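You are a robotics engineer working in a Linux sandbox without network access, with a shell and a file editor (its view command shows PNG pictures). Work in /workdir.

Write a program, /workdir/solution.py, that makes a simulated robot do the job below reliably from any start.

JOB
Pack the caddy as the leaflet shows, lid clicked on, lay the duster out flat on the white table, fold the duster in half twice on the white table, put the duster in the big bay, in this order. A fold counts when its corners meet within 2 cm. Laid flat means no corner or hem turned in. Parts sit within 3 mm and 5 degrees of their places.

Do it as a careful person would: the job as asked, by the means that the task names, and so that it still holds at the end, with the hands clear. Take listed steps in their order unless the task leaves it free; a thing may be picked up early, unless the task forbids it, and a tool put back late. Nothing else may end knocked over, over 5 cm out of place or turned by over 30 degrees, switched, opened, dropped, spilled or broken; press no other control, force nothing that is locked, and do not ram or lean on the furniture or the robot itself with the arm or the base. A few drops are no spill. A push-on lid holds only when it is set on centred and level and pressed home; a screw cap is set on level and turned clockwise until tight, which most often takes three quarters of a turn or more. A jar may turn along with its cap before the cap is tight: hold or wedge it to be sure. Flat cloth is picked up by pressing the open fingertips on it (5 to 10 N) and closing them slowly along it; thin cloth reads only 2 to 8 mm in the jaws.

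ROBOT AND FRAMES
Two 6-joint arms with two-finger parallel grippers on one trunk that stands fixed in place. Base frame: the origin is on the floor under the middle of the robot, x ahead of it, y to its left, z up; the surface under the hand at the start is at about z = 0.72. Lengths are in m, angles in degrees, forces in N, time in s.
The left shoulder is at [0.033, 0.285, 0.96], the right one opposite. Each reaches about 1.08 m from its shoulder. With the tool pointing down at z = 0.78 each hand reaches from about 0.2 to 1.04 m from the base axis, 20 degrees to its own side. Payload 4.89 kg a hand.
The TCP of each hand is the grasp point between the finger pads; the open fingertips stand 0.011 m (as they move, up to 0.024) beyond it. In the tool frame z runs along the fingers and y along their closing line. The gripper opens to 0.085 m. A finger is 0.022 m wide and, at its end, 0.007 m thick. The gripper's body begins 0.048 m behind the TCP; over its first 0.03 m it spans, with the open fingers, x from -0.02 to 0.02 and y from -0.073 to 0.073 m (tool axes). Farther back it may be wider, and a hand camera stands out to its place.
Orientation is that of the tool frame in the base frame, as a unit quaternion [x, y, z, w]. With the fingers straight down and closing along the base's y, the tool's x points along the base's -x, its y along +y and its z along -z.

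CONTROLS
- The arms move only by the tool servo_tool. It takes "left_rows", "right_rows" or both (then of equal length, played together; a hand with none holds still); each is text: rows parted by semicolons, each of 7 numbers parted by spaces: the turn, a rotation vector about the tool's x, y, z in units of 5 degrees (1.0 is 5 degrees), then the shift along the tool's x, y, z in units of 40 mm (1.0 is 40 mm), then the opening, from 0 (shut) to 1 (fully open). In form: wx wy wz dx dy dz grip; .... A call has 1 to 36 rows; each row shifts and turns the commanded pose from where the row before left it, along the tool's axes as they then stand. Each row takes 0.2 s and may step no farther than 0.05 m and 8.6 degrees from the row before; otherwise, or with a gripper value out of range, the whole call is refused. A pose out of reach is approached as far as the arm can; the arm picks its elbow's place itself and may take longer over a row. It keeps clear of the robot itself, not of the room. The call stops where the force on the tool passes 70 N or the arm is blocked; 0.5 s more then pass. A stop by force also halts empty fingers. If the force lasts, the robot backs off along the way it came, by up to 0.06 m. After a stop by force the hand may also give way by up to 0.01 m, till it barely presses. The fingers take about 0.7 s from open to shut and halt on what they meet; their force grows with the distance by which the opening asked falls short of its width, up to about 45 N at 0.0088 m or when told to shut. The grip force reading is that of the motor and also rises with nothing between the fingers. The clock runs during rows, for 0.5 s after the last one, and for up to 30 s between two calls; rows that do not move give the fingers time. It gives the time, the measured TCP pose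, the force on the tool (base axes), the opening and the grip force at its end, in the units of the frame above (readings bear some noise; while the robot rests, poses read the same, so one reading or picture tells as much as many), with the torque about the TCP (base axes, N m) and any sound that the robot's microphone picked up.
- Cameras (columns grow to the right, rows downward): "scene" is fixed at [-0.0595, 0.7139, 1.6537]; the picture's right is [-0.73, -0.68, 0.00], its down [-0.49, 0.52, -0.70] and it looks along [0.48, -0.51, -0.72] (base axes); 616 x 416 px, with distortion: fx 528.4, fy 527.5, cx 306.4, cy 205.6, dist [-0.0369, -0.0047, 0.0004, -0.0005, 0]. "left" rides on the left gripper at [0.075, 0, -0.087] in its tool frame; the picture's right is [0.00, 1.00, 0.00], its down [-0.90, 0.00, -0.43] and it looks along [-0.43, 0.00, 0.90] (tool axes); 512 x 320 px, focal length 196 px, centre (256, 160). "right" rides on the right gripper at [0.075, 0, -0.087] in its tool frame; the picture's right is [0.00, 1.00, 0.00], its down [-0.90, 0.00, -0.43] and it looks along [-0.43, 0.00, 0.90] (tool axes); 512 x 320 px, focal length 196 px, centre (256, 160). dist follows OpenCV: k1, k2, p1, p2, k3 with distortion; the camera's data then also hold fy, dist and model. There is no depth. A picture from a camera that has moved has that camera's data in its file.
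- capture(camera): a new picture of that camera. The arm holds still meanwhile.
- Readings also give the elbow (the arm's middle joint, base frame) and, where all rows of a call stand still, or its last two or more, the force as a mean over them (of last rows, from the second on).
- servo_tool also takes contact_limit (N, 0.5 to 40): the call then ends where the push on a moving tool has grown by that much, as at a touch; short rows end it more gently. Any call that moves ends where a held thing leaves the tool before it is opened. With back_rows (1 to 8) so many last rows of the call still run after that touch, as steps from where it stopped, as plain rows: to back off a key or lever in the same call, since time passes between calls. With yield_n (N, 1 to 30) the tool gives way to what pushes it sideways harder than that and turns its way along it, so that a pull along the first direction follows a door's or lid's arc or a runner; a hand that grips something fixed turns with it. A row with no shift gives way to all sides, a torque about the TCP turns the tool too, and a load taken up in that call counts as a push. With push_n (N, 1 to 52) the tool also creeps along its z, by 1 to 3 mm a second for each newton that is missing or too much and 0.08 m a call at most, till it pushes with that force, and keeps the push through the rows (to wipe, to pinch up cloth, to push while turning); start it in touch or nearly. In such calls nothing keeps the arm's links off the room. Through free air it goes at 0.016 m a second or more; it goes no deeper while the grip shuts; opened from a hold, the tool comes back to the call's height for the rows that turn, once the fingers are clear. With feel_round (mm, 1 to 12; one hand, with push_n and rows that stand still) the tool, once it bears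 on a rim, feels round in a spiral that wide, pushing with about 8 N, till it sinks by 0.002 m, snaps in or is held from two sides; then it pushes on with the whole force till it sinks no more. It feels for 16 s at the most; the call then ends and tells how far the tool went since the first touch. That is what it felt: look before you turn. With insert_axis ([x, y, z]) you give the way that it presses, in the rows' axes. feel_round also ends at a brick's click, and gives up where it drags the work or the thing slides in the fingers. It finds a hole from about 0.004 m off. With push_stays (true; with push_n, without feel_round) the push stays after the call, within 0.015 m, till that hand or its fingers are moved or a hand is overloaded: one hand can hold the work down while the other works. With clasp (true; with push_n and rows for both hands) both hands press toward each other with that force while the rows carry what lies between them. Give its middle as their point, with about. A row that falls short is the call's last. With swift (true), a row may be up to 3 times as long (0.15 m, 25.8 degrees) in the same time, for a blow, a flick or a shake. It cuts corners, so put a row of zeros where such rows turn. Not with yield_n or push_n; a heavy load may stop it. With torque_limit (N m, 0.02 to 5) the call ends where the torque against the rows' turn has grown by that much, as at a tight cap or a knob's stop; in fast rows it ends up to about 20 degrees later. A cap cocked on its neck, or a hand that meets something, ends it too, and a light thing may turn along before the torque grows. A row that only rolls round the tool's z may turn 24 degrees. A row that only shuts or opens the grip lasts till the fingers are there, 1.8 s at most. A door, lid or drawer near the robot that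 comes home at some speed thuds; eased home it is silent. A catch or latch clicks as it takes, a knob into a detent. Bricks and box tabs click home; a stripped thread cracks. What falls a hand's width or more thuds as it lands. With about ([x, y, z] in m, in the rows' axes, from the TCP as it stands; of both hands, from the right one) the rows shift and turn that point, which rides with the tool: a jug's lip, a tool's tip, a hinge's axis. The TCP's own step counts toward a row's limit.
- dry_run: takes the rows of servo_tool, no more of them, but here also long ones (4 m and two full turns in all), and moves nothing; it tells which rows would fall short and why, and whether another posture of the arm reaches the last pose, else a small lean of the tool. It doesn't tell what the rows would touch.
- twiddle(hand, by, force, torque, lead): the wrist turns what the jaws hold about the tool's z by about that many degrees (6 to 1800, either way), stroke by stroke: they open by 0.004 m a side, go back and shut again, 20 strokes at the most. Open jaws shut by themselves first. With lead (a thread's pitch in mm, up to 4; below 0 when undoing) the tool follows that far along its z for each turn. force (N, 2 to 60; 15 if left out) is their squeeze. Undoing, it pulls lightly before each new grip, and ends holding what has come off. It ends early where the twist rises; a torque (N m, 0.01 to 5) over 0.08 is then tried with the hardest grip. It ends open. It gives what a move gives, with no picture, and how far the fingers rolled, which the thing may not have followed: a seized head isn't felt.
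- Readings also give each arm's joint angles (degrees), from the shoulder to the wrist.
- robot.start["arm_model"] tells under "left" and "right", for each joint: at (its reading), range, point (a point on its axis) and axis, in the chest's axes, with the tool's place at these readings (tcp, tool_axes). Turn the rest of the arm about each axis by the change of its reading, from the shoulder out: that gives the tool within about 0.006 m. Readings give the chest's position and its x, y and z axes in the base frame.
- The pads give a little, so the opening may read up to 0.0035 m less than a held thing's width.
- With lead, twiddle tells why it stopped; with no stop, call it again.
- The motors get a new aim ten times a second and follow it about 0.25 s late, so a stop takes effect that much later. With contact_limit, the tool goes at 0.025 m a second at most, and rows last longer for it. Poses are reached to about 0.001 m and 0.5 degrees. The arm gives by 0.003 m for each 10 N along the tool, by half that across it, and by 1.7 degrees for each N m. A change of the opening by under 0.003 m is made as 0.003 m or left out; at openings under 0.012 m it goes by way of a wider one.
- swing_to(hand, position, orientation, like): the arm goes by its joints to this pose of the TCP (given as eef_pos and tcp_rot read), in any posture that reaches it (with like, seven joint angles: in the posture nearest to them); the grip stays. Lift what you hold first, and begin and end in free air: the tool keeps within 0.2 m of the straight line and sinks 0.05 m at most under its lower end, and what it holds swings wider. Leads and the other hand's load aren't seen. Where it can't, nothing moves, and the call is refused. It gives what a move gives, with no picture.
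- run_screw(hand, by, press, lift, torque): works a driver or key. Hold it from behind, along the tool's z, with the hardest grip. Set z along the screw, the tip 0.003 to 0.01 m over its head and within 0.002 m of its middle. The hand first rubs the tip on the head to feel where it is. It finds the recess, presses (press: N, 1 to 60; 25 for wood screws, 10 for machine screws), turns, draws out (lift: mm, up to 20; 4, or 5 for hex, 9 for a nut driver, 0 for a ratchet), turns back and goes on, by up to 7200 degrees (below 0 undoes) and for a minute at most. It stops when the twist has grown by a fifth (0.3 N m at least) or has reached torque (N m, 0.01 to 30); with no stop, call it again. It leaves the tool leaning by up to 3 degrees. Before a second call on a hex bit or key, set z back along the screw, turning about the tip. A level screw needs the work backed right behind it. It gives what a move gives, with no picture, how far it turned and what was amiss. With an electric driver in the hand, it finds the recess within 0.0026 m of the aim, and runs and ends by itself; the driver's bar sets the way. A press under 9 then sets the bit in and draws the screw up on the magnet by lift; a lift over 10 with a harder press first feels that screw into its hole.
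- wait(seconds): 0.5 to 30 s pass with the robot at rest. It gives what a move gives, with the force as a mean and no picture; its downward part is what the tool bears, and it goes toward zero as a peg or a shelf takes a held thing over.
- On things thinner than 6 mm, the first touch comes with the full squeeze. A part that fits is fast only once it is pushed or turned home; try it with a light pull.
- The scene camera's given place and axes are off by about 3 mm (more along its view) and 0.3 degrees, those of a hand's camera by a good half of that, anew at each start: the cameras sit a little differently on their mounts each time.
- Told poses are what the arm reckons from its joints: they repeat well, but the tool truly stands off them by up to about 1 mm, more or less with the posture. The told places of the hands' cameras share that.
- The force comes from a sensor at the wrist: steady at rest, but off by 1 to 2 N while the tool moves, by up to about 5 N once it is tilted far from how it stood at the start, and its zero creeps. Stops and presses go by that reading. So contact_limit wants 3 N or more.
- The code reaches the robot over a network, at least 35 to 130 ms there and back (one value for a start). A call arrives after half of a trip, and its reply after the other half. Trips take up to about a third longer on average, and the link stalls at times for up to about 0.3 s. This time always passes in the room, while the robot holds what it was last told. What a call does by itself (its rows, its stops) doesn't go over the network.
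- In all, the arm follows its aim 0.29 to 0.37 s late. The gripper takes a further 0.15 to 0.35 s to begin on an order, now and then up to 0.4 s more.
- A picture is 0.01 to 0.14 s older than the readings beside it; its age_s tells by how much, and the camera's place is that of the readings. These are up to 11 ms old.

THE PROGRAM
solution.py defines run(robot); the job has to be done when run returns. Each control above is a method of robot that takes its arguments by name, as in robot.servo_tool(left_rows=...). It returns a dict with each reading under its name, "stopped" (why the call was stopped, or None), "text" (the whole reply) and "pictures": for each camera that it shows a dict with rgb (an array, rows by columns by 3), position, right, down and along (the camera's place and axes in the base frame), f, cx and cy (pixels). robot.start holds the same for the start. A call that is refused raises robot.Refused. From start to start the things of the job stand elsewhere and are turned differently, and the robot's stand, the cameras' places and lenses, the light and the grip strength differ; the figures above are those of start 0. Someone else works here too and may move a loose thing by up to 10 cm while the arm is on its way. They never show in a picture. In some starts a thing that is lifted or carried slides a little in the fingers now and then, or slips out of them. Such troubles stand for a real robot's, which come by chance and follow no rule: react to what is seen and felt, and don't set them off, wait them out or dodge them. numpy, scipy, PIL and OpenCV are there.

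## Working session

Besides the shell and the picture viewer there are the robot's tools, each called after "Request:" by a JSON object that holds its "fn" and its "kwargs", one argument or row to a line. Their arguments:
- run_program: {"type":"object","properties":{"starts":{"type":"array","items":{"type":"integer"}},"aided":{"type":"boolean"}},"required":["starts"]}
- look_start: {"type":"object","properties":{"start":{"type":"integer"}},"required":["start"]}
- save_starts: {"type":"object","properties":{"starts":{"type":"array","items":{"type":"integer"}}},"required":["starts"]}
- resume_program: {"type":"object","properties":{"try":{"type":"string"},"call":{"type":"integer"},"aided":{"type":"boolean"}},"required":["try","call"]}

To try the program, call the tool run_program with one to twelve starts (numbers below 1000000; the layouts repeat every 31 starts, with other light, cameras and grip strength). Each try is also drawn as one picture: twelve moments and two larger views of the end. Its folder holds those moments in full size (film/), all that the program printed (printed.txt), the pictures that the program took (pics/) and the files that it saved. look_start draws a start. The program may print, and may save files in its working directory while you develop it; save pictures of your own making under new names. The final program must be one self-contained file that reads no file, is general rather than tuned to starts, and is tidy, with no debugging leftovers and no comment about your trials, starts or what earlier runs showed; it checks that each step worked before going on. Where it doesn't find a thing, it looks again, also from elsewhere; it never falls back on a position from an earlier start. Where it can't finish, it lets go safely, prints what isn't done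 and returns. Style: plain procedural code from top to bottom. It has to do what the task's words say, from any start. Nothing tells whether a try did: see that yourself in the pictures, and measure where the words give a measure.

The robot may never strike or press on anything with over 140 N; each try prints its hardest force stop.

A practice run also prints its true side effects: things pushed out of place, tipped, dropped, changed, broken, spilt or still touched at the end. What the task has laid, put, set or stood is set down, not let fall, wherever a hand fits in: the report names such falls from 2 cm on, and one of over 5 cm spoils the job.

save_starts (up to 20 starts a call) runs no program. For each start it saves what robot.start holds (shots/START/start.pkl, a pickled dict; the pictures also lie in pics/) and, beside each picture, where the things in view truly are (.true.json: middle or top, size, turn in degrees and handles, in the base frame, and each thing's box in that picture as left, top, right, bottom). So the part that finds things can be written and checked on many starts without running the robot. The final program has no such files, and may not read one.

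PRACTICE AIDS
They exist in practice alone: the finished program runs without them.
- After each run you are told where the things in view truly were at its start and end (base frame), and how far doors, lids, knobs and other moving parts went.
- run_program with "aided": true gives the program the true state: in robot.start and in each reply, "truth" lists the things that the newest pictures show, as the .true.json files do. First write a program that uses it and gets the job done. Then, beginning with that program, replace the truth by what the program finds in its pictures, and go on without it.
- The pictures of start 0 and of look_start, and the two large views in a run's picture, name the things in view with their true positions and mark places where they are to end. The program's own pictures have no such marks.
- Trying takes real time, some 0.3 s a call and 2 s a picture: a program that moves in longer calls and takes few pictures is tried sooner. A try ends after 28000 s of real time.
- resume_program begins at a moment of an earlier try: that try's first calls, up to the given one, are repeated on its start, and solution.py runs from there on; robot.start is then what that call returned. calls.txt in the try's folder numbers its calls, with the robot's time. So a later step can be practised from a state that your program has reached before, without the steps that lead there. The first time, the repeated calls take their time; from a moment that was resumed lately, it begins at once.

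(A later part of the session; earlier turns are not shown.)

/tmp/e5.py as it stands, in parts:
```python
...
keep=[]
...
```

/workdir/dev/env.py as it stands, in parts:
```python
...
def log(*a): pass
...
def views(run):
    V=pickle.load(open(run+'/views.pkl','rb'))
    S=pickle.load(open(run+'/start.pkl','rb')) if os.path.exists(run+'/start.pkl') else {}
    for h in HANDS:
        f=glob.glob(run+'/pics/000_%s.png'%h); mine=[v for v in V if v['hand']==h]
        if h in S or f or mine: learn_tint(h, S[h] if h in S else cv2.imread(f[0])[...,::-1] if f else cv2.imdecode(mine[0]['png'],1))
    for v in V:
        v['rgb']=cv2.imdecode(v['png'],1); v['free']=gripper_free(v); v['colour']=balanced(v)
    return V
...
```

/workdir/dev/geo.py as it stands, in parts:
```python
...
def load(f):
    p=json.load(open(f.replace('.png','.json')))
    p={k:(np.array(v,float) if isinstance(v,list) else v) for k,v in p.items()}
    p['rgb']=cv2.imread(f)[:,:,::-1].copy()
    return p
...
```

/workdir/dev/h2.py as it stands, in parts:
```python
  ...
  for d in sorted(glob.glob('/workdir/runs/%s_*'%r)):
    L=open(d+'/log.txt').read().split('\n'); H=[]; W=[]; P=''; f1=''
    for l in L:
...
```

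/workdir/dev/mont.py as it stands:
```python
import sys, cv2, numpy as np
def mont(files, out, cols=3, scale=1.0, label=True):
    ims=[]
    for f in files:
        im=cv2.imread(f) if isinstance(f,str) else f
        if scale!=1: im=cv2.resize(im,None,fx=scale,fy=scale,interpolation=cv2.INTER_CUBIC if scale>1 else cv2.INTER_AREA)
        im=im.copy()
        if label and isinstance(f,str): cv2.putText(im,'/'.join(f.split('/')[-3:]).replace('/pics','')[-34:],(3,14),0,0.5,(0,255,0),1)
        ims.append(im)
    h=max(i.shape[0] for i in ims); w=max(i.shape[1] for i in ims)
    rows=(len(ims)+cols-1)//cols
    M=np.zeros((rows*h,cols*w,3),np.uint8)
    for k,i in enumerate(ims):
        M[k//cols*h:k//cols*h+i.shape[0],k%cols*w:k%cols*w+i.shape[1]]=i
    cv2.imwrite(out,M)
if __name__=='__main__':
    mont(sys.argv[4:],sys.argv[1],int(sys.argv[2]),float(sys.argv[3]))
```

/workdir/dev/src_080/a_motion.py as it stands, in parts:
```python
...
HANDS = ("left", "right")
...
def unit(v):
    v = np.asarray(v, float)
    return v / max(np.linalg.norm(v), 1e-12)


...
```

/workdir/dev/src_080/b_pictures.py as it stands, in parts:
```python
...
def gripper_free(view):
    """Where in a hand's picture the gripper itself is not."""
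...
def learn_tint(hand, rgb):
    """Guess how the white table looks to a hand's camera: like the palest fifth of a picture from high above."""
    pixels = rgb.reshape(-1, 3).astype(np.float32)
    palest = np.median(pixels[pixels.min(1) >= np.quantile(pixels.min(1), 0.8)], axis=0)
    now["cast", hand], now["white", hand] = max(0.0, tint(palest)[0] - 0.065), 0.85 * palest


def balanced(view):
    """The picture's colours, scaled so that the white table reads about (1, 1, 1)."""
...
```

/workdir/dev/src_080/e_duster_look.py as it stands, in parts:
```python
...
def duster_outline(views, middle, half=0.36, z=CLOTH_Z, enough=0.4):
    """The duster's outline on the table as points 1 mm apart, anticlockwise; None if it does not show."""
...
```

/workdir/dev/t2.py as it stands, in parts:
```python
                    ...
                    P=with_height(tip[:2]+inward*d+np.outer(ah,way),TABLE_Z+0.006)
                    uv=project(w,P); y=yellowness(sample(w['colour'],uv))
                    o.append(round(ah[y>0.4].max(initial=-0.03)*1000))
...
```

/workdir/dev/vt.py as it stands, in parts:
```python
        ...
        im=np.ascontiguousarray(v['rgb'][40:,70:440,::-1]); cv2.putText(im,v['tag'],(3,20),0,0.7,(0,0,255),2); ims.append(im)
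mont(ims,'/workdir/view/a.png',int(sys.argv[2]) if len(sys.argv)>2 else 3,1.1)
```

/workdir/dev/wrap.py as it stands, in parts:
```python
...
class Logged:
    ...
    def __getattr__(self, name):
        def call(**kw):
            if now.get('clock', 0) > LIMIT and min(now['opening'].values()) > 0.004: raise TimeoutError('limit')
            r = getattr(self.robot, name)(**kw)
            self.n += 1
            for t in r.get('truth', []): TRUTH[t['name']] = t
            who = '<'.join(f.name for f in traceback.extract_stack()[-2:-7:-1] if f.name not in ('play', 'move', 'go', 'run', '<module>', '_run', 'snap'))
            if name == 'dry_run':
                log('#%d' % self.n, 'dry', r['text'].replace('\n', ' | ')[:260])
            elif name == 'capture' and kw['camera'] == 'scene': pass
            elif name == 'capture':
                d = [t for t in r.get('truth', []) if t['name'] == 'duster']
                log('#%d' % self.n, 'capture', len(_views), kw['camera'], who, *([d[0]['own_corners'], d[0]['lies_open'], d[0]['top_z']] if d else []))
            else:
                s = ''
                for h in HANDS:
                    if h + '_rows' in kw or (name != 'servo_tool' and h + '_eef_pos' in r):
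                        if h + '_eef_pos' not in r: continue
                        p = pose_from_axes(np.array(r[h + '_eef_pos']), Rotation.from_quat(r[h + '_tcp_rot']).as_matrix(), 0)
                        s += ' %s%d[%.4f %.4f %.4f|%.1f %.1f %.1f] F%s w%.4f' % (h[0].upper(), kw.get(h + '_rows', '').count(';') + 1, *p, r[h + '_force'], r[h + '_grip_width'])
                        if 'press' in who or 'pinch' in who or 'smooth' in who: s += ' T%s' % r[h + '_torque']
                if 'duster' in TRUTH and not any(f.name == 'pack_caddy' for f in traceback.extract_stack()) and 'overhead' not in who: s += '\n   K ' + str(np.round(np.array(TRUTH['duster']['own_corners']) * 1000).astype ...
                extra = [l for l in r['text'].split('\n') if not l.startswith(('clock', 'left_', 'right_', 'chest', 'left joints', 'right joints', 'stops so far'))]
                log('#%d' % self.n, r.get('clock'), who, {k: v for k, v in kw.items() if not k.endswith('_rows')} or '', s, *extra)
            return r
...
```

```bash
cd /workdir/dev; sed -n 5,13p ../src/b_pictures.py; sed -n 69,106p ../src/b_pictures.py; sed -i "s/y=yellowness(sample(w\['colour'\],uv))/y=sample(yellowness(w['colour']),uv)/" t2.py; python3 t2.py
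```

```text
def snap(robot, hand):
    """A picture from a hand's camera, with the hand's pose and a mask of what its gripper leaves free."""
    view = dict(robot.capture(camera=hand)["pictures"][hand])
    view["hand"], view["pose"], view["width"] = hand, where(hand), width(hand)
    view = remounted(view, now["mount"][hand])
    view["free"] = gripper_free(view)
    view["colour"] = balanced(view)
    return view

def project(view, points):
    """The pixels (column, row) at which points of the base frame show."""
    d = np.asarray(points, float) - view["position"]
    depth = np.maximum(d @ view["along"], 1e-3)
    return np.stack([view["f"] * (d @ view["right"]) / depth + view["cx"] - 0.5,
                     view["f"] * (d @ view["down"]) / depth + view["cy"] - 0.5], -1)


def make_grid(low, high, cell):
    """A map of the table: rows run along x and columns along y."""
    shape = np.ceil((np.array(high[:2]) - low[:2]) / cell).astype(int)
    return {"low": np.array(low[:2], float), "cell": cell, "shape": tuple(shape)}


def grid_places(grid, cells=None):
    cells = np.moveaxis(np.indices(grid["shape"]), 0, -1) if cells is None else np.asarray(cells, float)
    return grid["low"] + cells * grid["cell"]


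def grid_sample(grid, values, places, outside=0.0):
    cells = (np.asarray(places, float)[..., :2] - grid["low"]) / grid["cell"]
    return ndimage.map_coordinates(values.astype(np.float32), np.moveaxis(np.atleast_2d(cells), -1, 0),
                                   order=1, cval=outside)


def with_height(places, z):
    places = np.asarray(places, float)[..., :2]
    return np.concatenate([places, np.full(places.shape[:-1] + (1,), z)], -1)


def from_above(view, grid, z):
    """A picture redrawn on a map at height z, and the cells that it really shows."""
    pixels = project(view, with_height(grid_places(grid), z)).astype(np.float32)
    colour = cv2.remap(view["colour"], pixels[..., 0], pixels[..., 1], cv2.INTER_LINEAR)
    seen = cv2.remap(view["free"].astype(np.float32), pixels[..., 0], pixels[..., 1], cv2.INTER_LINEAR) > 0.999
    return colour, seen


081_start435 32 way 1.0 whole 0 top 0 span 0.254 pre [[10, 12, 13]] front 44 back -246 area 0.856
081_start435 43 way 1.0 whole 1 top 0 span 0.301 pre [[12, 14, 13]] front 28 back -303 area 0.985
081_start435 96 way 1.0 whole 0 top 0 span 0.355 pre [] front 38 back -179 area 0.430
081_start435 106 way 1.0 whole 1 top 0 span 0.289 pre [[11, 10, 4]] front 75 back -243 area 0.686
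081_start435 115 way 1.0 whole 1 top 0 span 0.305 pre [[1, 1, 1]] front 22 back -306 area 0.973
081_start436 27 way -1.0 whole 0 top 0 span 0.257 pre [] front 93 back -68 area 0.324
081_start436 42 way 1.0 whole 0 top 0 span 0.241 pre [[0, 1, 1]] front 38 back -300 area 0.826
081_start436 51 way 1.0 whole 1 top 0 span 0.311 pre [[8, 6, 6]] front 10 back -253 area 0.803
081_start436 60 way 1.0 whole 1 top 0 span 0.300 pre [[1, -1, -3]] front 29 back -304 area 1.001
081_start436 120 way 1.0 whole 0 top 0 span 0.266 pre [] front 51 back -137 area 0.422
081_start436 129 way 1.0 whole 0 top 0 span 0.170 pre [] front 37 back -214 area 0.544
081_start436 138 way 1.0 whole 1 top 0 span 0.303 pre [[3, 1, -4]] front 34 back -159 area 0.528
081_start437 28 way 1.0 whole 0 top 0 span 0.361 pre [[14, 16, 16]] front 59 back -166 area 0.465
081_start437 38 way 1.0 whole 0 top 0 span 0.262 pre [[2, 6, 5]] front 50 back -247 area 0.528
081_start437 47 way 1.0 whole 1 top 0 span 0.303 pre [[8, 8, 9]] front 12 back -283 area 0.873
081_start437 116 way 1.0 whole 0 top 0 span 0.244 pre [[12, 13, 14]] front 52 back -240 area 0.569
081_start437 125 way 1.0 whole 1 top 0 span 0.313 pre [[-7, -14, -20]] front 3 back -203 area 0.410
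081_start438 58 way -1.0 whole 0 top 0 span 0.359 pre [] front 26 back -196 area 0.415
081_start438 67 way -1.0 whole 1 top 0 span 0.304 pre [[7, 8, 9]] front 86 back -254 area 0.834
081_start438 79 way 1.0 whole 1 top 0 span 0.301 pre [[19, 22, 24]] front 68 back -270 area 0.953
081_start438 95 way 1.0 whole 1 top 0 span 0.308 pre [[9, 10, 11]] front 20 back -275 area 0.888
081_start438 106 way 1.0 whole 1 top 0 span 0.306 pre [[0, 0, 1]] front 5 back -296 area 0.893
081_start438 117 way 1.0 whole 1 top 0 span 0.304 pre [[3, 4, 5]] front 30 back -274 area 0.893
081_start438 128 way 1.0 whole 1 top 0 span 0.300 pre [[-6, -6, -5]] front 0 back -301 area 0.878
081_start440 41 way 1.0 whole 0 top 0 span 0.360 pre [[5, 6, 7]] front 38 back -218 area 0.590
081_start440 51 way 1.0 whole 1 top 0 span 0.305 pre [[10, 10, 9]] front 24 back -306 area 0.999
081_start440 114 way -1.0 whole 0 top 1 span 0.161 pre [] front 92 back -257 area 0.643
081_start440 124 way 1.0 whole 1 top 0 span 0.301 pre [[14, 16, 16]] front 18 back -313 area 0.987
081_start441 28 way -1.0 whole 0 top 0 span 0.228 pre [] front 79 back -151 area 0.317
081_start441 38 way -1.0 whole 0 top 0 span 0.228 pre [[8, 11, 15]] front 39 back -259 area 0.644
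081_start441 61 way 1.0 whole 0 top 0 span 0.245 pre [[18, 20, 22]] front 49 back -277 area 0.739
081_start441 70 way 1.0 whole 1 top 0 span 0.307 pre [[1, 2, 2]] front 53 back -278 area 0.981
081_start441 128 way 1.0 whole 1 top 0 span 0.306 pre [[2, 3, 5]] front 71 back -217 area 0.806
081_start442 28 way 1.0 whole 0 top 0 span 0.344 pre [] front 45 back -202 area 0.612
081_start442 38 way 1.0 whole 1 top 0 span 0.283 pre [[11, 12, 14]] front 29 back -289 area 0.753
081_start442 47 way 1.0 whole 1 top 0 span 0.281 pre [[-1, 2, 4]] front 30 back -301 area 0.895
081_start442 58 way 1.0 whole 1 top 0 span 0.276 pre [[3, 4, 5]] front 47 back -295 area 0.910
081_start442 69 way 1.0 whole 1 top 0 span 0.290 pre [[6, 7, 8]] front 27 back -304 area 0.903
081_start442 80 way 1.0 whole 1 top 0 span 0.290 pre [[3, 7, 7]] front 30 back -299 area 0.899
081_start442 91 way 1.0 whole 1 top 0 span 0.277 pre [[-3, 0, 3]] front 26 back -307 area 0.900
081_start442 105 way 1.0 whole 1 top 0 span 0.306 pre [[24, 24, 22]] front 22 back -310 area 0.990
081_start447 27 way -1.0 whole 0 top 0 span 0.308 pre [] front 68 back -164 area 0.448
081_start447 36 way -1.0 whole 0 top 0 span 0.214 pre [[4, 8, 9]] front 75 back -259 area 0.658
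081_start447 46 way 1.0 whole 1 top 0 span 0.302 pre [[15, 14, 12]] front 50 back -191 area 0.665
081_start447 55 way 1.0 whole 1 top 1 span 0.308 pre [[5, 6, 7]] front 62 back -280 area 1.006
081_start447 119 way 1.0 whole 0 top 0 span 0.286 pre [] front 61 back -156 area 0.404
081_start447 129 way 1.0 whole 1 top 0 span 0.278 pre [[-1, 1, 2]] front 22 back -310 area 0.977
081_start447 140 way 1.0 whole 1 top 0 span 0.308 pre [[11, 12, 13]] front 53 back -283 area 0.996
081_start450 28 way -1.0 whole 0 top 0 span 0.225 pre [] front 91 back -127 area 0.361
081_start450 38 way -1.0 whole 0 top 0 span 0.174 pre [] front 83 back -188 area 0.644
081_start450 48 way 1.0 whole 0 top 0 span 0.176 pre [] front 46 back -288 area 0.794
081_start450 57 way 1.0 whole 1 top 0 span 0.302 pre [[0, -3, -3]] front 18 back -283 area 0.842
081_start450 70 way 1.0 whole 1 top 0 span 0.302 pre [[6, 7, 9]] front 40 back -291 area 0.993
081_start450 81 way 1.0 whole 1 top 0 span 0.304 pre [[0, -2, -3]] front 28 back -307 area 0.991
081_start450 92 way 1.0 whole 1 top 0 span 0.306 pre [[1, 1, 0]] front 44 back -295 area 0.999
081_start458 33 way 1.0 whole 1 top 0 span 0.303 pre [[19, 20, 21]] front 60 back -224 area 0.783
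081_start458 42 way 1.0 whole 1 top 0 span 0.304 pre [[5, 6, 8]] front 22 back -278 area 0.880
081_start458 53 way 1.0 whole 1 top 0 span 0.304 pre [[4, 5, 5]] front 6 back -294 area 0.894
081_start458 75 way 1.0 whole 1 top 0 span 0.264 pre [[9, 11, 13]] front 60 back -268 area 0.866
081_start458 88 way 1.0 whole 1 top 0 span 0.269 pre [[9, 9, 8]] front 36 back -289 area 0.858
081_start458 108 way -1.0 whole 0 top 0 span 0.327 pre [[52, 56, 59]] front 94 back -159 area 0.560
081_start462 28 way -1.0 whole 0 top 0 span 0.266 pre [] front 89 back -36 area 0.288
081_start462 38 way -1.0 whole 0 top 0 span 0.263 pre [[4, 7, 10]] front 42 back -269 area 0.720
081_start462 47 way 1.0 whole 0 top 0 span 0.244 pre [[6, 7, 8]] front 51 back -282 area 0.865
081_start462 58 way 1.0 whole 1 top 0 span 0.304 pre [[2, 3, 3]] front 30 back -299 area 0.984
081_start462 111 way 1.0 whole 0 top 0 span 0.227 pre [] front 44 back -136 area 0.401
081_start462 120 way 1.0 whole 1 top 0 span 0.315 pre [[24, 23, 23]] front 57 back -165 area 0.489
081_start462 130 way 1.0 whole 1 top 0 span 0.279 pre [[10, 16, 18]] front 20 back -283 area 0.763
081_start464 37 way 1.0 whole 0 top 0 span 0.240 pre [[7, 10, 14]] front 86 back -200 area 0.583
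081_start464 46 way 1.0 whole 1 top 0 span 0.303 pre [[8, 7, 5]] front 2 back -293 area 0.883
081_start464 57 way 1.0 whole 1 top 0 span 0.304 pre [[-4, -5, -6]] front -6 back -305 area 0.885
081_start464 124 way 1.0 whole 0 top 0 span 0.325 pre [[10, 11, 12]] front 55 back -150 area 0.523
081_start464 133 way 1.0 whole 1 top 0 span 0.305 pre [[0, 0, 0]] front 17 back -291 area 0.897Traceback (most recent call last):
  File "/workdir/dev/t2.py", line 6, in <module>
    S=pickle.load(open(run+'/start.pkl','rb'))
                  ~~~~^^^^^^^^^^^^^^^^^^^^^^^
FileNotFoundError: [Errno 2] No such file or directory: '/workdir/runs/075_start372/start.pkl'
```

```bash
cd /workdir/dev; cat > t2.py <<'E'
from env import *
sel={435:[43,115],436:[60],437:[47],438:[79,95,106,117,128],440:[51,124],441:[70],442:[47,58,69,80,91,105],447:[129,140],450:[57,70,81,92],458:[42,53,75,88],462:[58],464:[46,57,133]}
ims=[];D=[]
for s,L in sel.items():
    run='/workdir/runs/081_start%d'%s
    V=pickle.load(open(run+'/views.pkl','rb')); S=pickle.load(open(run+'/start.pkl','rb'))
    for h in HANDS: learn_tint(h,S[h])
    def prep(v):
        v['rgb']=cv2.imdecode(v['png'],1); v['free']=gripper_free(v); v['colour']=balanced(v); return v
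    for i in L:
        pair=[prep(V[i]),prep(V[i+1])]; nxt=prep(next(w for w in V[i:] if w['who'][0]=='overhead'))
        T={}
        for w in pair:
            z=unit(-0.43*np.array(w['down'])+0.9*np.array(w['along'])); x=np.cross(w['right'],z)
            T[w['hand']]=(np.array(w['position'])-0.075*x+(0.087+0.024)*z,x)
        for w in pair:
            tip,x=T[w['hand']]; other=T['left' if w['hand']=='right' else 'right'][0]
            if x[:2]@(other-tip)[:2]>0: keep=w
        mid=(T['left'][0]+T['right'][0])[:2]/2
        ol=duster_outline([nxt],mid-[0.15,0],0.45); ext=ol[np.abs(ol[:,1]-mid[1])<0.05,0]
        im=np.ascontiguousarray(keep['rgb'][:200,156:356,::-1])
        if keep['right'][0]<0: im=np.ascontiguousarray(im[:,::-1])
        cv2.putText(im,'%d/%d L%d'%(s,i,(ext.max()-ext.min())*1000),(3,190),0,0.5,(0,0,255),2); ims.append(im)
        D.append((s,i,keep,ext.max()-ext.min()))
pickle.dump(D,open('hem.pkl','wb'))
mont(ims,'/workdir/view/a.png',8)
E
python3 t2.py
```

```text
(no output)
```

View /workdir/view/a.png

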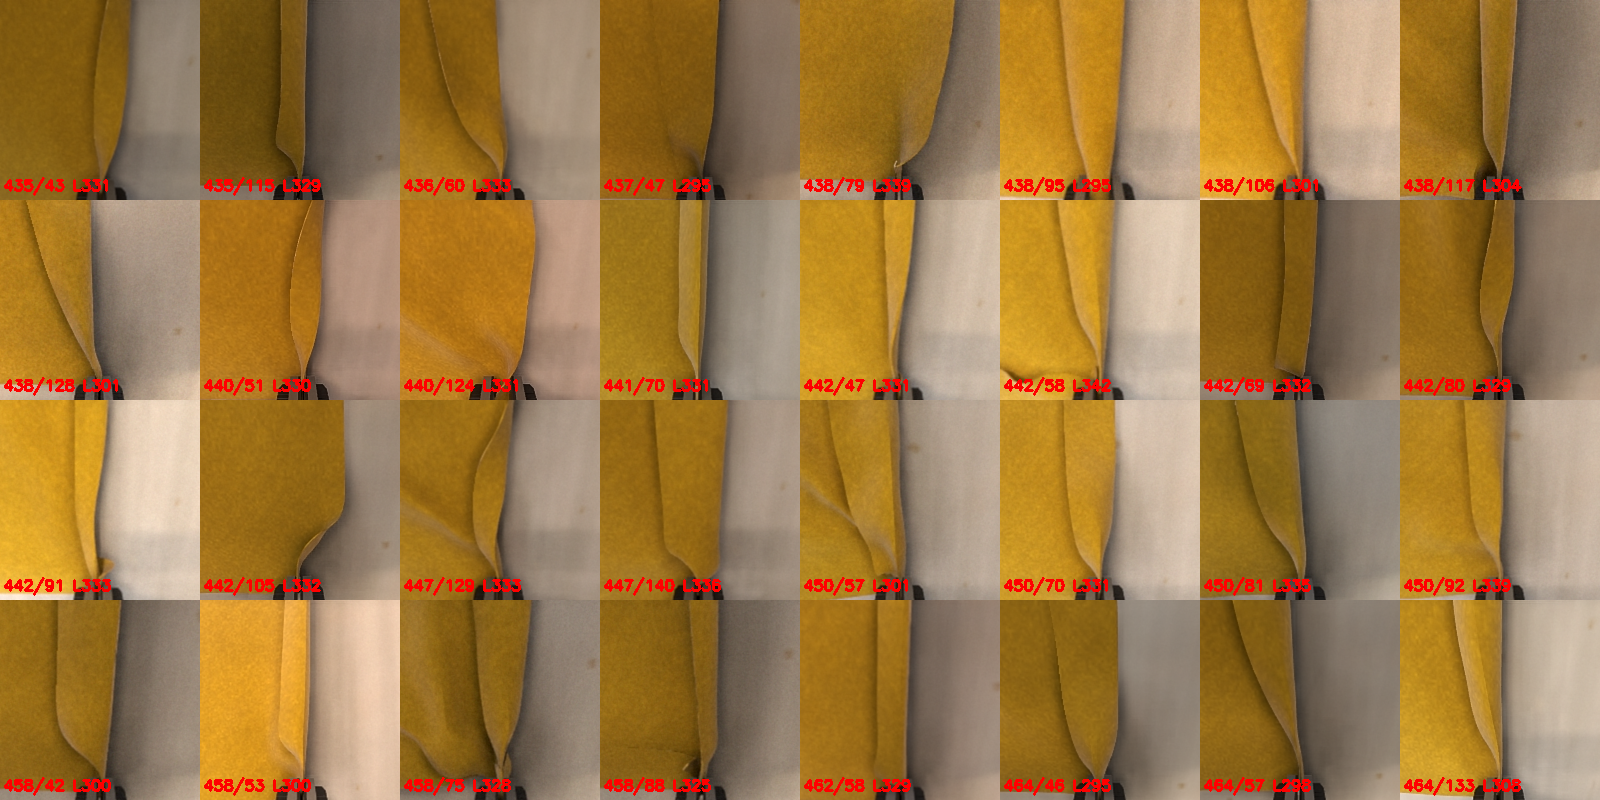

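```bash
cd /workdir/dev; cat > t2.py <<'E'
from env import *
import re
D=pickle.load(open('hem.pkl','rb'))
good=[];bad=[]
cache={}
for s,i,keep,L in D:
    run='/workdir/runs/081_start%d'%s
    if s not in cache: cache={s:pickle.load(open(run+'/views.pkl','rb'))}
    V=cache[s]; T=open(run+'/log.txt').read()
    k=T.index('capture %d '%i); var=re.findall(r'VARIANT (\d \d \d)',T[:k])[-1]; w=re.findall(r'PINCH \w+ \S+ \S+ \[.*?\] (\S+)',T[:k])[-2:]
    j=i+2+(0 if V[i+2]['hand']!=keep['hand'] else 1)
    v=V[j]; im=np.ascontiguousarray(cv2.imdecode(v['png'],1)[100:260,176:336,::-1])
    if v['right'][0]<0: im=np.ascontiguousarray(im[:,::-1])
    im=cv2.resize(im,(240,240),interpolation=cv2.INTER_CUBIC)
    cv2.putText(im,'%d/%d L%d v%s'%(s,i,L*1000,var.replace(' ','')),(3,14),0,0.5,(0,0,255),2)
    cv2.putText(im,' '.join(w),(3,32),0,0.5,(255,0,0),1)
    (good if L>0.32 else bad).append(im)
mont(good+[good[0]*0]*((-len(good))%7)+bad,'/workdir/view/a.png',7)
E
python3 t2.py
```

```text
(no output)
```

View /workdir/view/a.png

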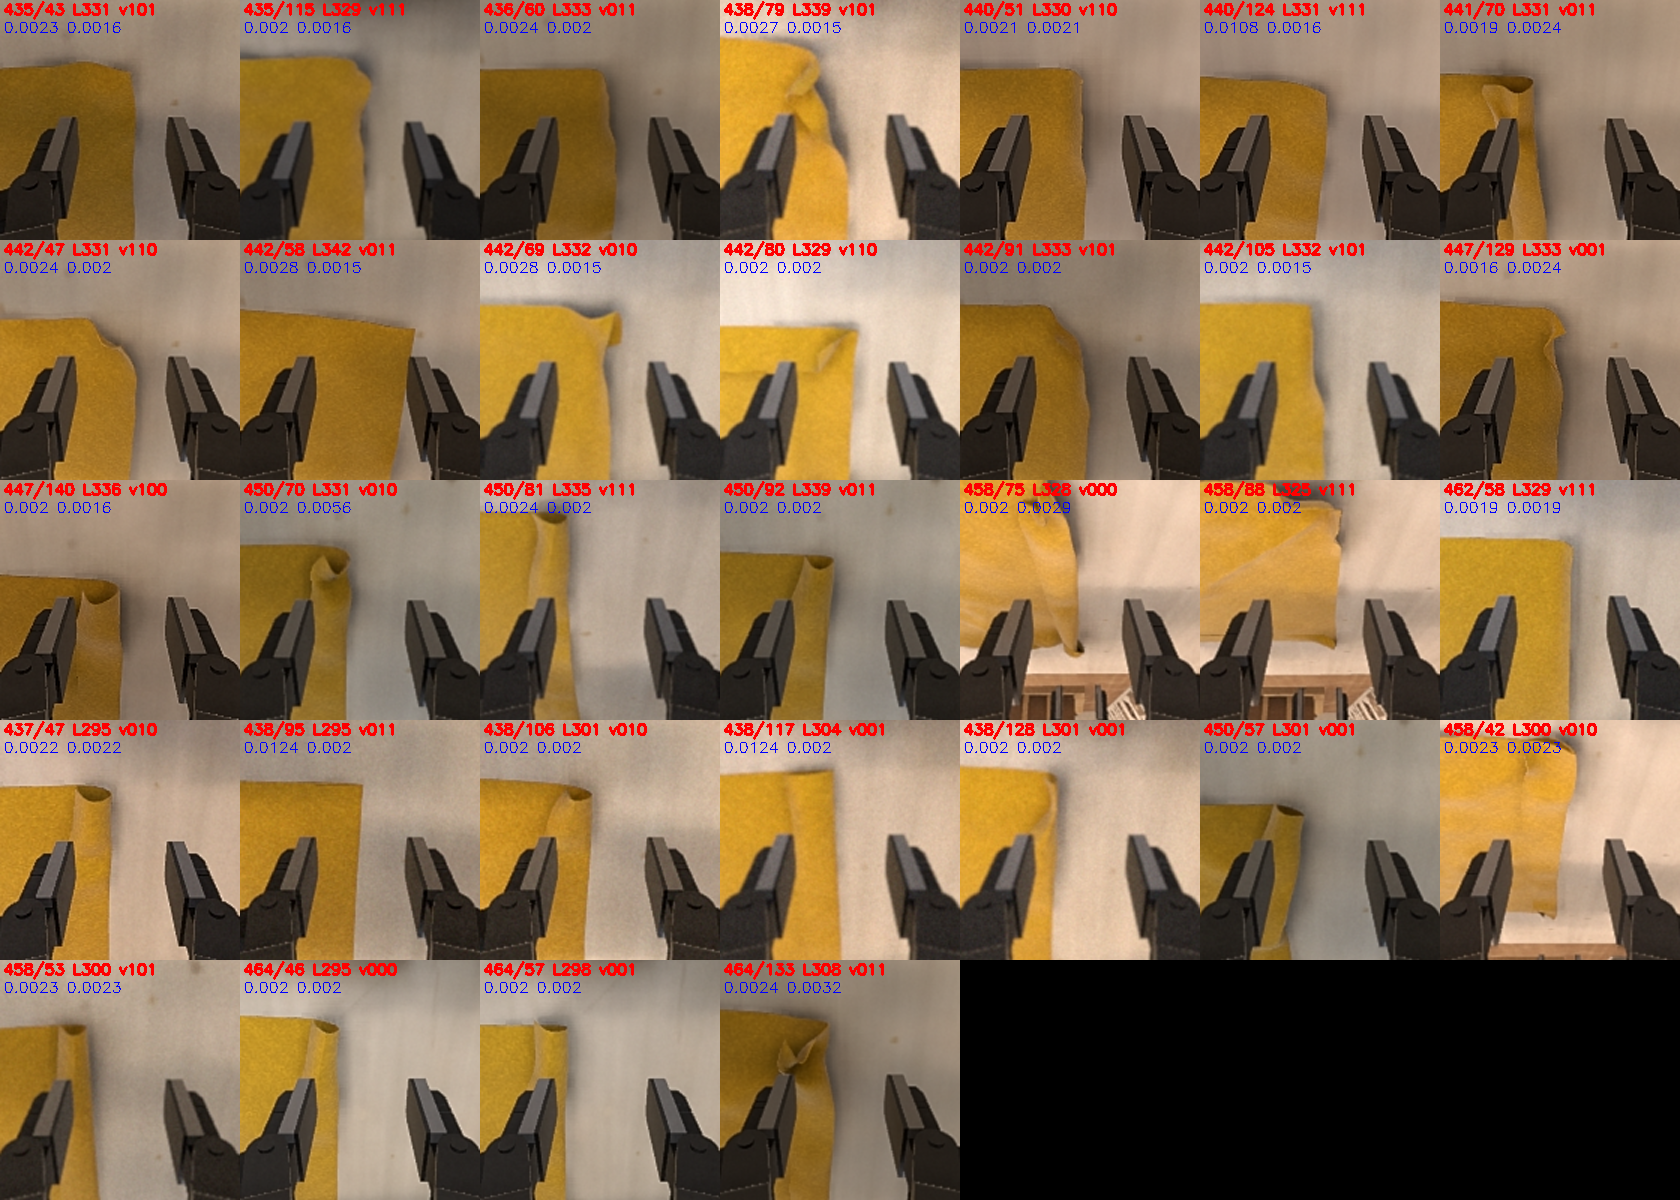

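```bash
cd /workdir; for s in 441 458; do grep -n -B7 -m1 "TROUBLE the arm did not" runs/081_start$s/log.txt | grep -v "^[0-9]*-   K" | cut -c1-330; grep -E "^LAY" runs/081_start$s/log.txt | cut -c1-220 | sed -n '1,12p' | grep -E "spin -?(6|7|8|9|10|11)[0-9]\." ; done; echo; grep -E "^(SHEET |LAY|IRON)" runs/081_start442/log.txt | cut -c1-170 | head -32
```

```text
311-LAY 45 [1.0202, 0.268, 0.0, -1.9229] cost 1.8368 way [1.0, 0.0] spin -108.6003 [0.6454, -0.1968, 0.752, 19.4857, 0.0, 0.0] [0.8754, -0.1194, 0.752, 19.4857, 0.0, 0.0]
312-#190 360.8 take_hold<lay_out_flat   L20[0.6479 -0.1954 0.8021|19.9 0.2 0.2] F[-0.5, 0.4, 0.2] w0.0564 R20[0.8756 -0.1195 0.8031|19.7 -0.0 0.1] F[0.3, 1.6, 1.4] w0.0559
314-#191 361.9 press_evenly<take_hold   L5[0.6515 -0.2120 0.7875|19.5 0.0 0.6] F[-0.7, 0.7, 0.1] w0.0564 T[-0.11, -0.06, -0.01]
316-#192 362.9 press_evenly<take_hold   L3[0.6526 -0.2140 0.7818|19.5 0.0 0.6] F[-0.5, 0.7, 0.3] w0.0564 T[-0.12, -0.04, 0.0]
318:TROUBLE the arm did not get where it was sent
LAY 45 [1.0202, 0.268, 0.0, -1.9229] cost 1.8368 way [1.0, 0.0] spin -108.6003 [0.6454, -0.1968, 0.752, 19.4857, 0.0, 0.0] [0.8754, -0.1194, 0.752, 19.4857, 0.0, 0.0]
LAY 46 [1.1817, 0.2702, 1.0, -1.928] cost 2.9747 way [1.0, 0.0] spin -108.6972 [0.646, -0.1979, 0.752, 19.3858, 0.0, 0.0] [0.8767, -0.1198, 0.752, 19.3858, 0.0, 0.0]
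812-PINCH left 0.0441 0.0011 [29.9955, 0.5168] 0.002
813-#445 capture 99 left pinch<take_hold<lay_out_flat [[0.895, -0.147, 0.73], [0.583, -0.119, 0.735], [0.563, -0.372, 0.722], [0.891, -0.387, 0.729]] 0.86 0.744
814-#446 842.0 press_evenly<take_hold   R5[0.5839 -0.1413 0.7967|0.7 0.1 -0.5] F[-0.5, 0.6, -0.3] w0.0447 T[-0.1, -0.12, -0.02]
816-#447 843.1 press_evenly<take_hold   R3[0.5838 -0.1412 0.7968|0.8 0.1 -0.5] F[-0.6, 0.4, -0.2] w0.0447 T[-0.08, -0.13, -0.01]
818:TROUBLE the arm did not get where it was sent
LAY 72 [1.0495, 0.2807, 0.0, -2.5984] cost 2.0319 way [1.0, 0.0] spin -82.5421 [0.5662, -0.3517, 0.754, -7.565, 14.8694, -1.9748] [0.8324, -0.3865, 0.752, -7.565, 0.0, 0.0]
LAY 98 [1.4383, 0.3158, 0.0, -2.6212] cost 2.5448 way [1.0, 0.0] spin 89.9926 [0.8682, -0.1474, 0.7543, 0.9871, 29.9955, 0.5168] [0.5836, -0.1473, 0.752, 0.9871, 0.0, 0.0]

SHEET 0.2035 [0.2643, 0.14, 0.1887, 0.1238] [0.0149, 0.0122, 0.0122, 0.07] [0.0099, 0.0051, 0.0493, 0.0561] [0.1844, 0.2358] [1.0, 1.0, 36.0, 1.0]
LAY 25 [0.9926, 0.2156, 0.0, -0.6105] cost 3.3568 way [1.0, 0.0] spin -20.0522 [0.596, -0.0237, 0.7528, -74.4406, 1.5506, -4.2483] [0.6572, -0.1915, 0.7528, 105.5594, -1.
SHEET 0.609 [0.2988, 0.2928, 0.2998, 0.3352] [0.0024, 0.0029, 0.1477, 0.0126] [0.0008, 0.1281, 0.1093, 0.0015] [0.2867, 0.4354] [1.0, 15.0, 2.0, 1.0]
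LAY 35 [0.5421, 0.2947, 0.0, -1.8269] cost 0.4918 way [1.0, 0.0] spin -64.0024 [0.6122, -0.0972, 0.752, -25.8313, 0.0, 0.0] [0.8558, -0.216, 0.752, -25.8313, 0.0, 0.0]
SHEET 0.7534 [0.2719, 0.2974, 0.2751, 0.2998] [0.0071, 0.0018, 0.0004, 0.0025] [0.0022, 0.0012, 0.0012, 0.0011] [0.4179, 0.3545] [7.0, 11.0, 1.0, 4.0]
LAY 44 [0.7335, 0.2949, 0.0, -2.2602] cost 0.309 way [1.0, 0.0] spin 82.0859 [0.7792, 0.0705, 0.752, 7.0338, 0.0, 0.0] [0.5104, 0.0331, 0.752, 7.0338, 0.0, 0.0]
SHEET 0.8946 [0.3289, 0.2988, 0.3315, 0.2936] [0.0035, 0.0039, 0.0081, 0.0046] [0.0011, 0.0017, 0.0011, 0.0018] [0.4261, 0.4216] [1.0, 1.0, 1.0, 10.0]
IRON [0.5132, -0.1862] [-0.0399, -0.9992] 0.0358
SHEET 0.8966 [0.328, 0.299, 0.3317, 0.2953] [0.0044, 0.0037, 0.0082, 0.0041] [0.0014, 0.002, 0.0012, 0.0015] [0.4265, 0.4211] [1.0, 1.0, 1.0, 10.0]
LAY 55 [0.6277, 0.2934, 0.0, -2.6897] cost -0.9941 way [1.0, 0.0] spin 0.8154 [0.5393, 0.0955, 0.752, 89.2745, 0.0, 0.0] [0.5354, -0.1761, 0.752, 89.2745, 0.0, 0.0]
SHEET 0.9098 [0.2997, 0.3318, 0.2976, 0.3329] [0.0031, 0.0038, 0.0032, 0.0038] [0.0011, 0.0007, 0.0012, 0.0008] [0.4299, 0.4173] [2.0, 13.0, 1.0, 2.0]
IRON [0.79, 0.1064] [-0.076, 0.9971] 0.0327
SHEET 0.9076 [0.299, 0.3322, 0.2975, 0.332] [0.0024, 0.0039, 0.0034, 0.0048] [0.0011, 0.0008, 0.0009, 0.0009] [0.4282, 0.4193] [2.0, 17.0, 1.0, 2.0]
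LAY 66 [0.6565, 0.2947, 0.0, -2.7228] cost -0.6446 way [1.0, 0.0] spin -4.8715 [0.5321, 0.0739, 0.752, -85.1203, 0.0, 0.0] [0.5551, -0.1961, 0.752, -85.1203, 0.0, 0.0]
SHEET 0.903 [0.3307, 0.2959, 0.3325, 0.2965] [0.0052, 0.0024, 0.0006, 0.0011] [0.0012, 0.0024, 0.0011, 0.0016] [0.4273, 0.4195] [3.0, 1.0, 1.0, 10.0]
IRON [0.6502, 0.1024] [0.006, 1.0] 0.0344
SHEET 0.897 [0.3309, 0.2939, 0.3316, 0.2952] [0.0052, 0.0023, 0.0007, 0.0007] [0.0012, 0.0021, 0.0019, 0.0021] [0.4267, 0.4195] [4.0, 1.0, 1.0, 9.0]
LAY 77 [0.9083, 0.2955, 0.0, -2.691] cost -0.546 way [1.0, 0.0] spin -0.374 [0.5185, 0.0921, 0.752, -89.6882, 0.0, 0.0] [0.5203, -0.1795, 0.752, -89.6882, 0.0, 0.0]
SHEET 0.8992 [0.3298, 0.2967, 0.3273, 0.2989] [0.0032, 0.002, 0.0002, 0.0013] [0.0011, 0.0024, 0.0009, 0.0007] [0.4228, 0.4279] [2.0, 19.0, 10.0, 4.0]
IRON [0.7238, -0.2099] [-0.0332, -0.9995] 0.0328
SHEET 0.9007 [0.3322, 0.2988, 0.3265, 0.2964] [0.0032, 0.0017, 0.0004, 0.0013] [0.0009, 0.003, 0.0007, 0.001] [0.422, 0.4295] [2.0, 19.0, 11.0, 3.0]
LAY 88 [0.9991, 0.2935, 0.0, -2.702] cost -0.5288 way [1.0, 0.0] spin 0.6377 [0.5253, 0.0828, 0.752, 89.0778, 0.0, 0.0] [0.5223, -0.187, 0.752, 89.0778, 0.0, 0.0]
SHEET 0.9001 [0.2957, 0.3342, 0.2936, 0.3306] [0.0015, 0.0044, 0.0028, 0.0007] [0.0012, 0.001, 0.0026, 0.0011] [0.4228, 0.4284] [1.0, 1.0, 1.0, 6.0]
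IRON [0.6476, 0.0915] [-0.01, 0.9999] 0.0361
SHEET 0.8974 [0.2958, 0.3337, 0.2933, 0.3296] [0.0018, 0.0041, 0.0025, 0.0008] [0.0016, 0.0009, 0.0022, 0.0008] [0.422, 0.427] [2.0, 1.0, 1.0, 6.0]
LAY 99 [0.5227, 0.3299, 0.0, -2.6921] cost -0.8314 way [1.0, 0.0] spin 89.8656 [0.8035, 0.0479, 0.752, 0.4046, 0.0, 0.0] [0.4973, 0.0472, 0.752, 0.4046, 0.0, 0.0]
SHEET 0.8326 [0.341, 0.2773, 0.309, 0.2859] [0.0072, 0.0056, 0.0077, 0.0061] [0.0011, 0.0022, 0.0048, 0.0031] [0.4026, 0.4001] [15.0, 1.0, 1.0, 7.0]
LAY 102 [0.7918, 0.3288, 0.0, -2.4979] cost -0.3368 way [1.0, 0.0] spin -88.6251 [0.4974, -0.1578, 0.752, -1.5529, 0.0, 0.0] [0.8048, -0.1651, 0.752, -1.5529, 0.0, 0.0]
SHEET 0.9899 [0.3292, 0.3319, 0.3252, 0.3281] [0.0078, 0.0078, 0.0045, 0.0014] [0.0024, 0.0009, 0.0022, 0.0016] [0.457, 0.4653] [7.0, 1.0, 9.0, 2.0]
LAY 116 [0.08, 0.0, 0.0062] cost 0.6288 way [1.0, 0.0] spin -1.35 [0.6199, 0.0871, 0.752, -88.65, 0.0, 0.0] [0.6237, -0.1954, 0.752, -88.65, 0.0, 0.0]
```

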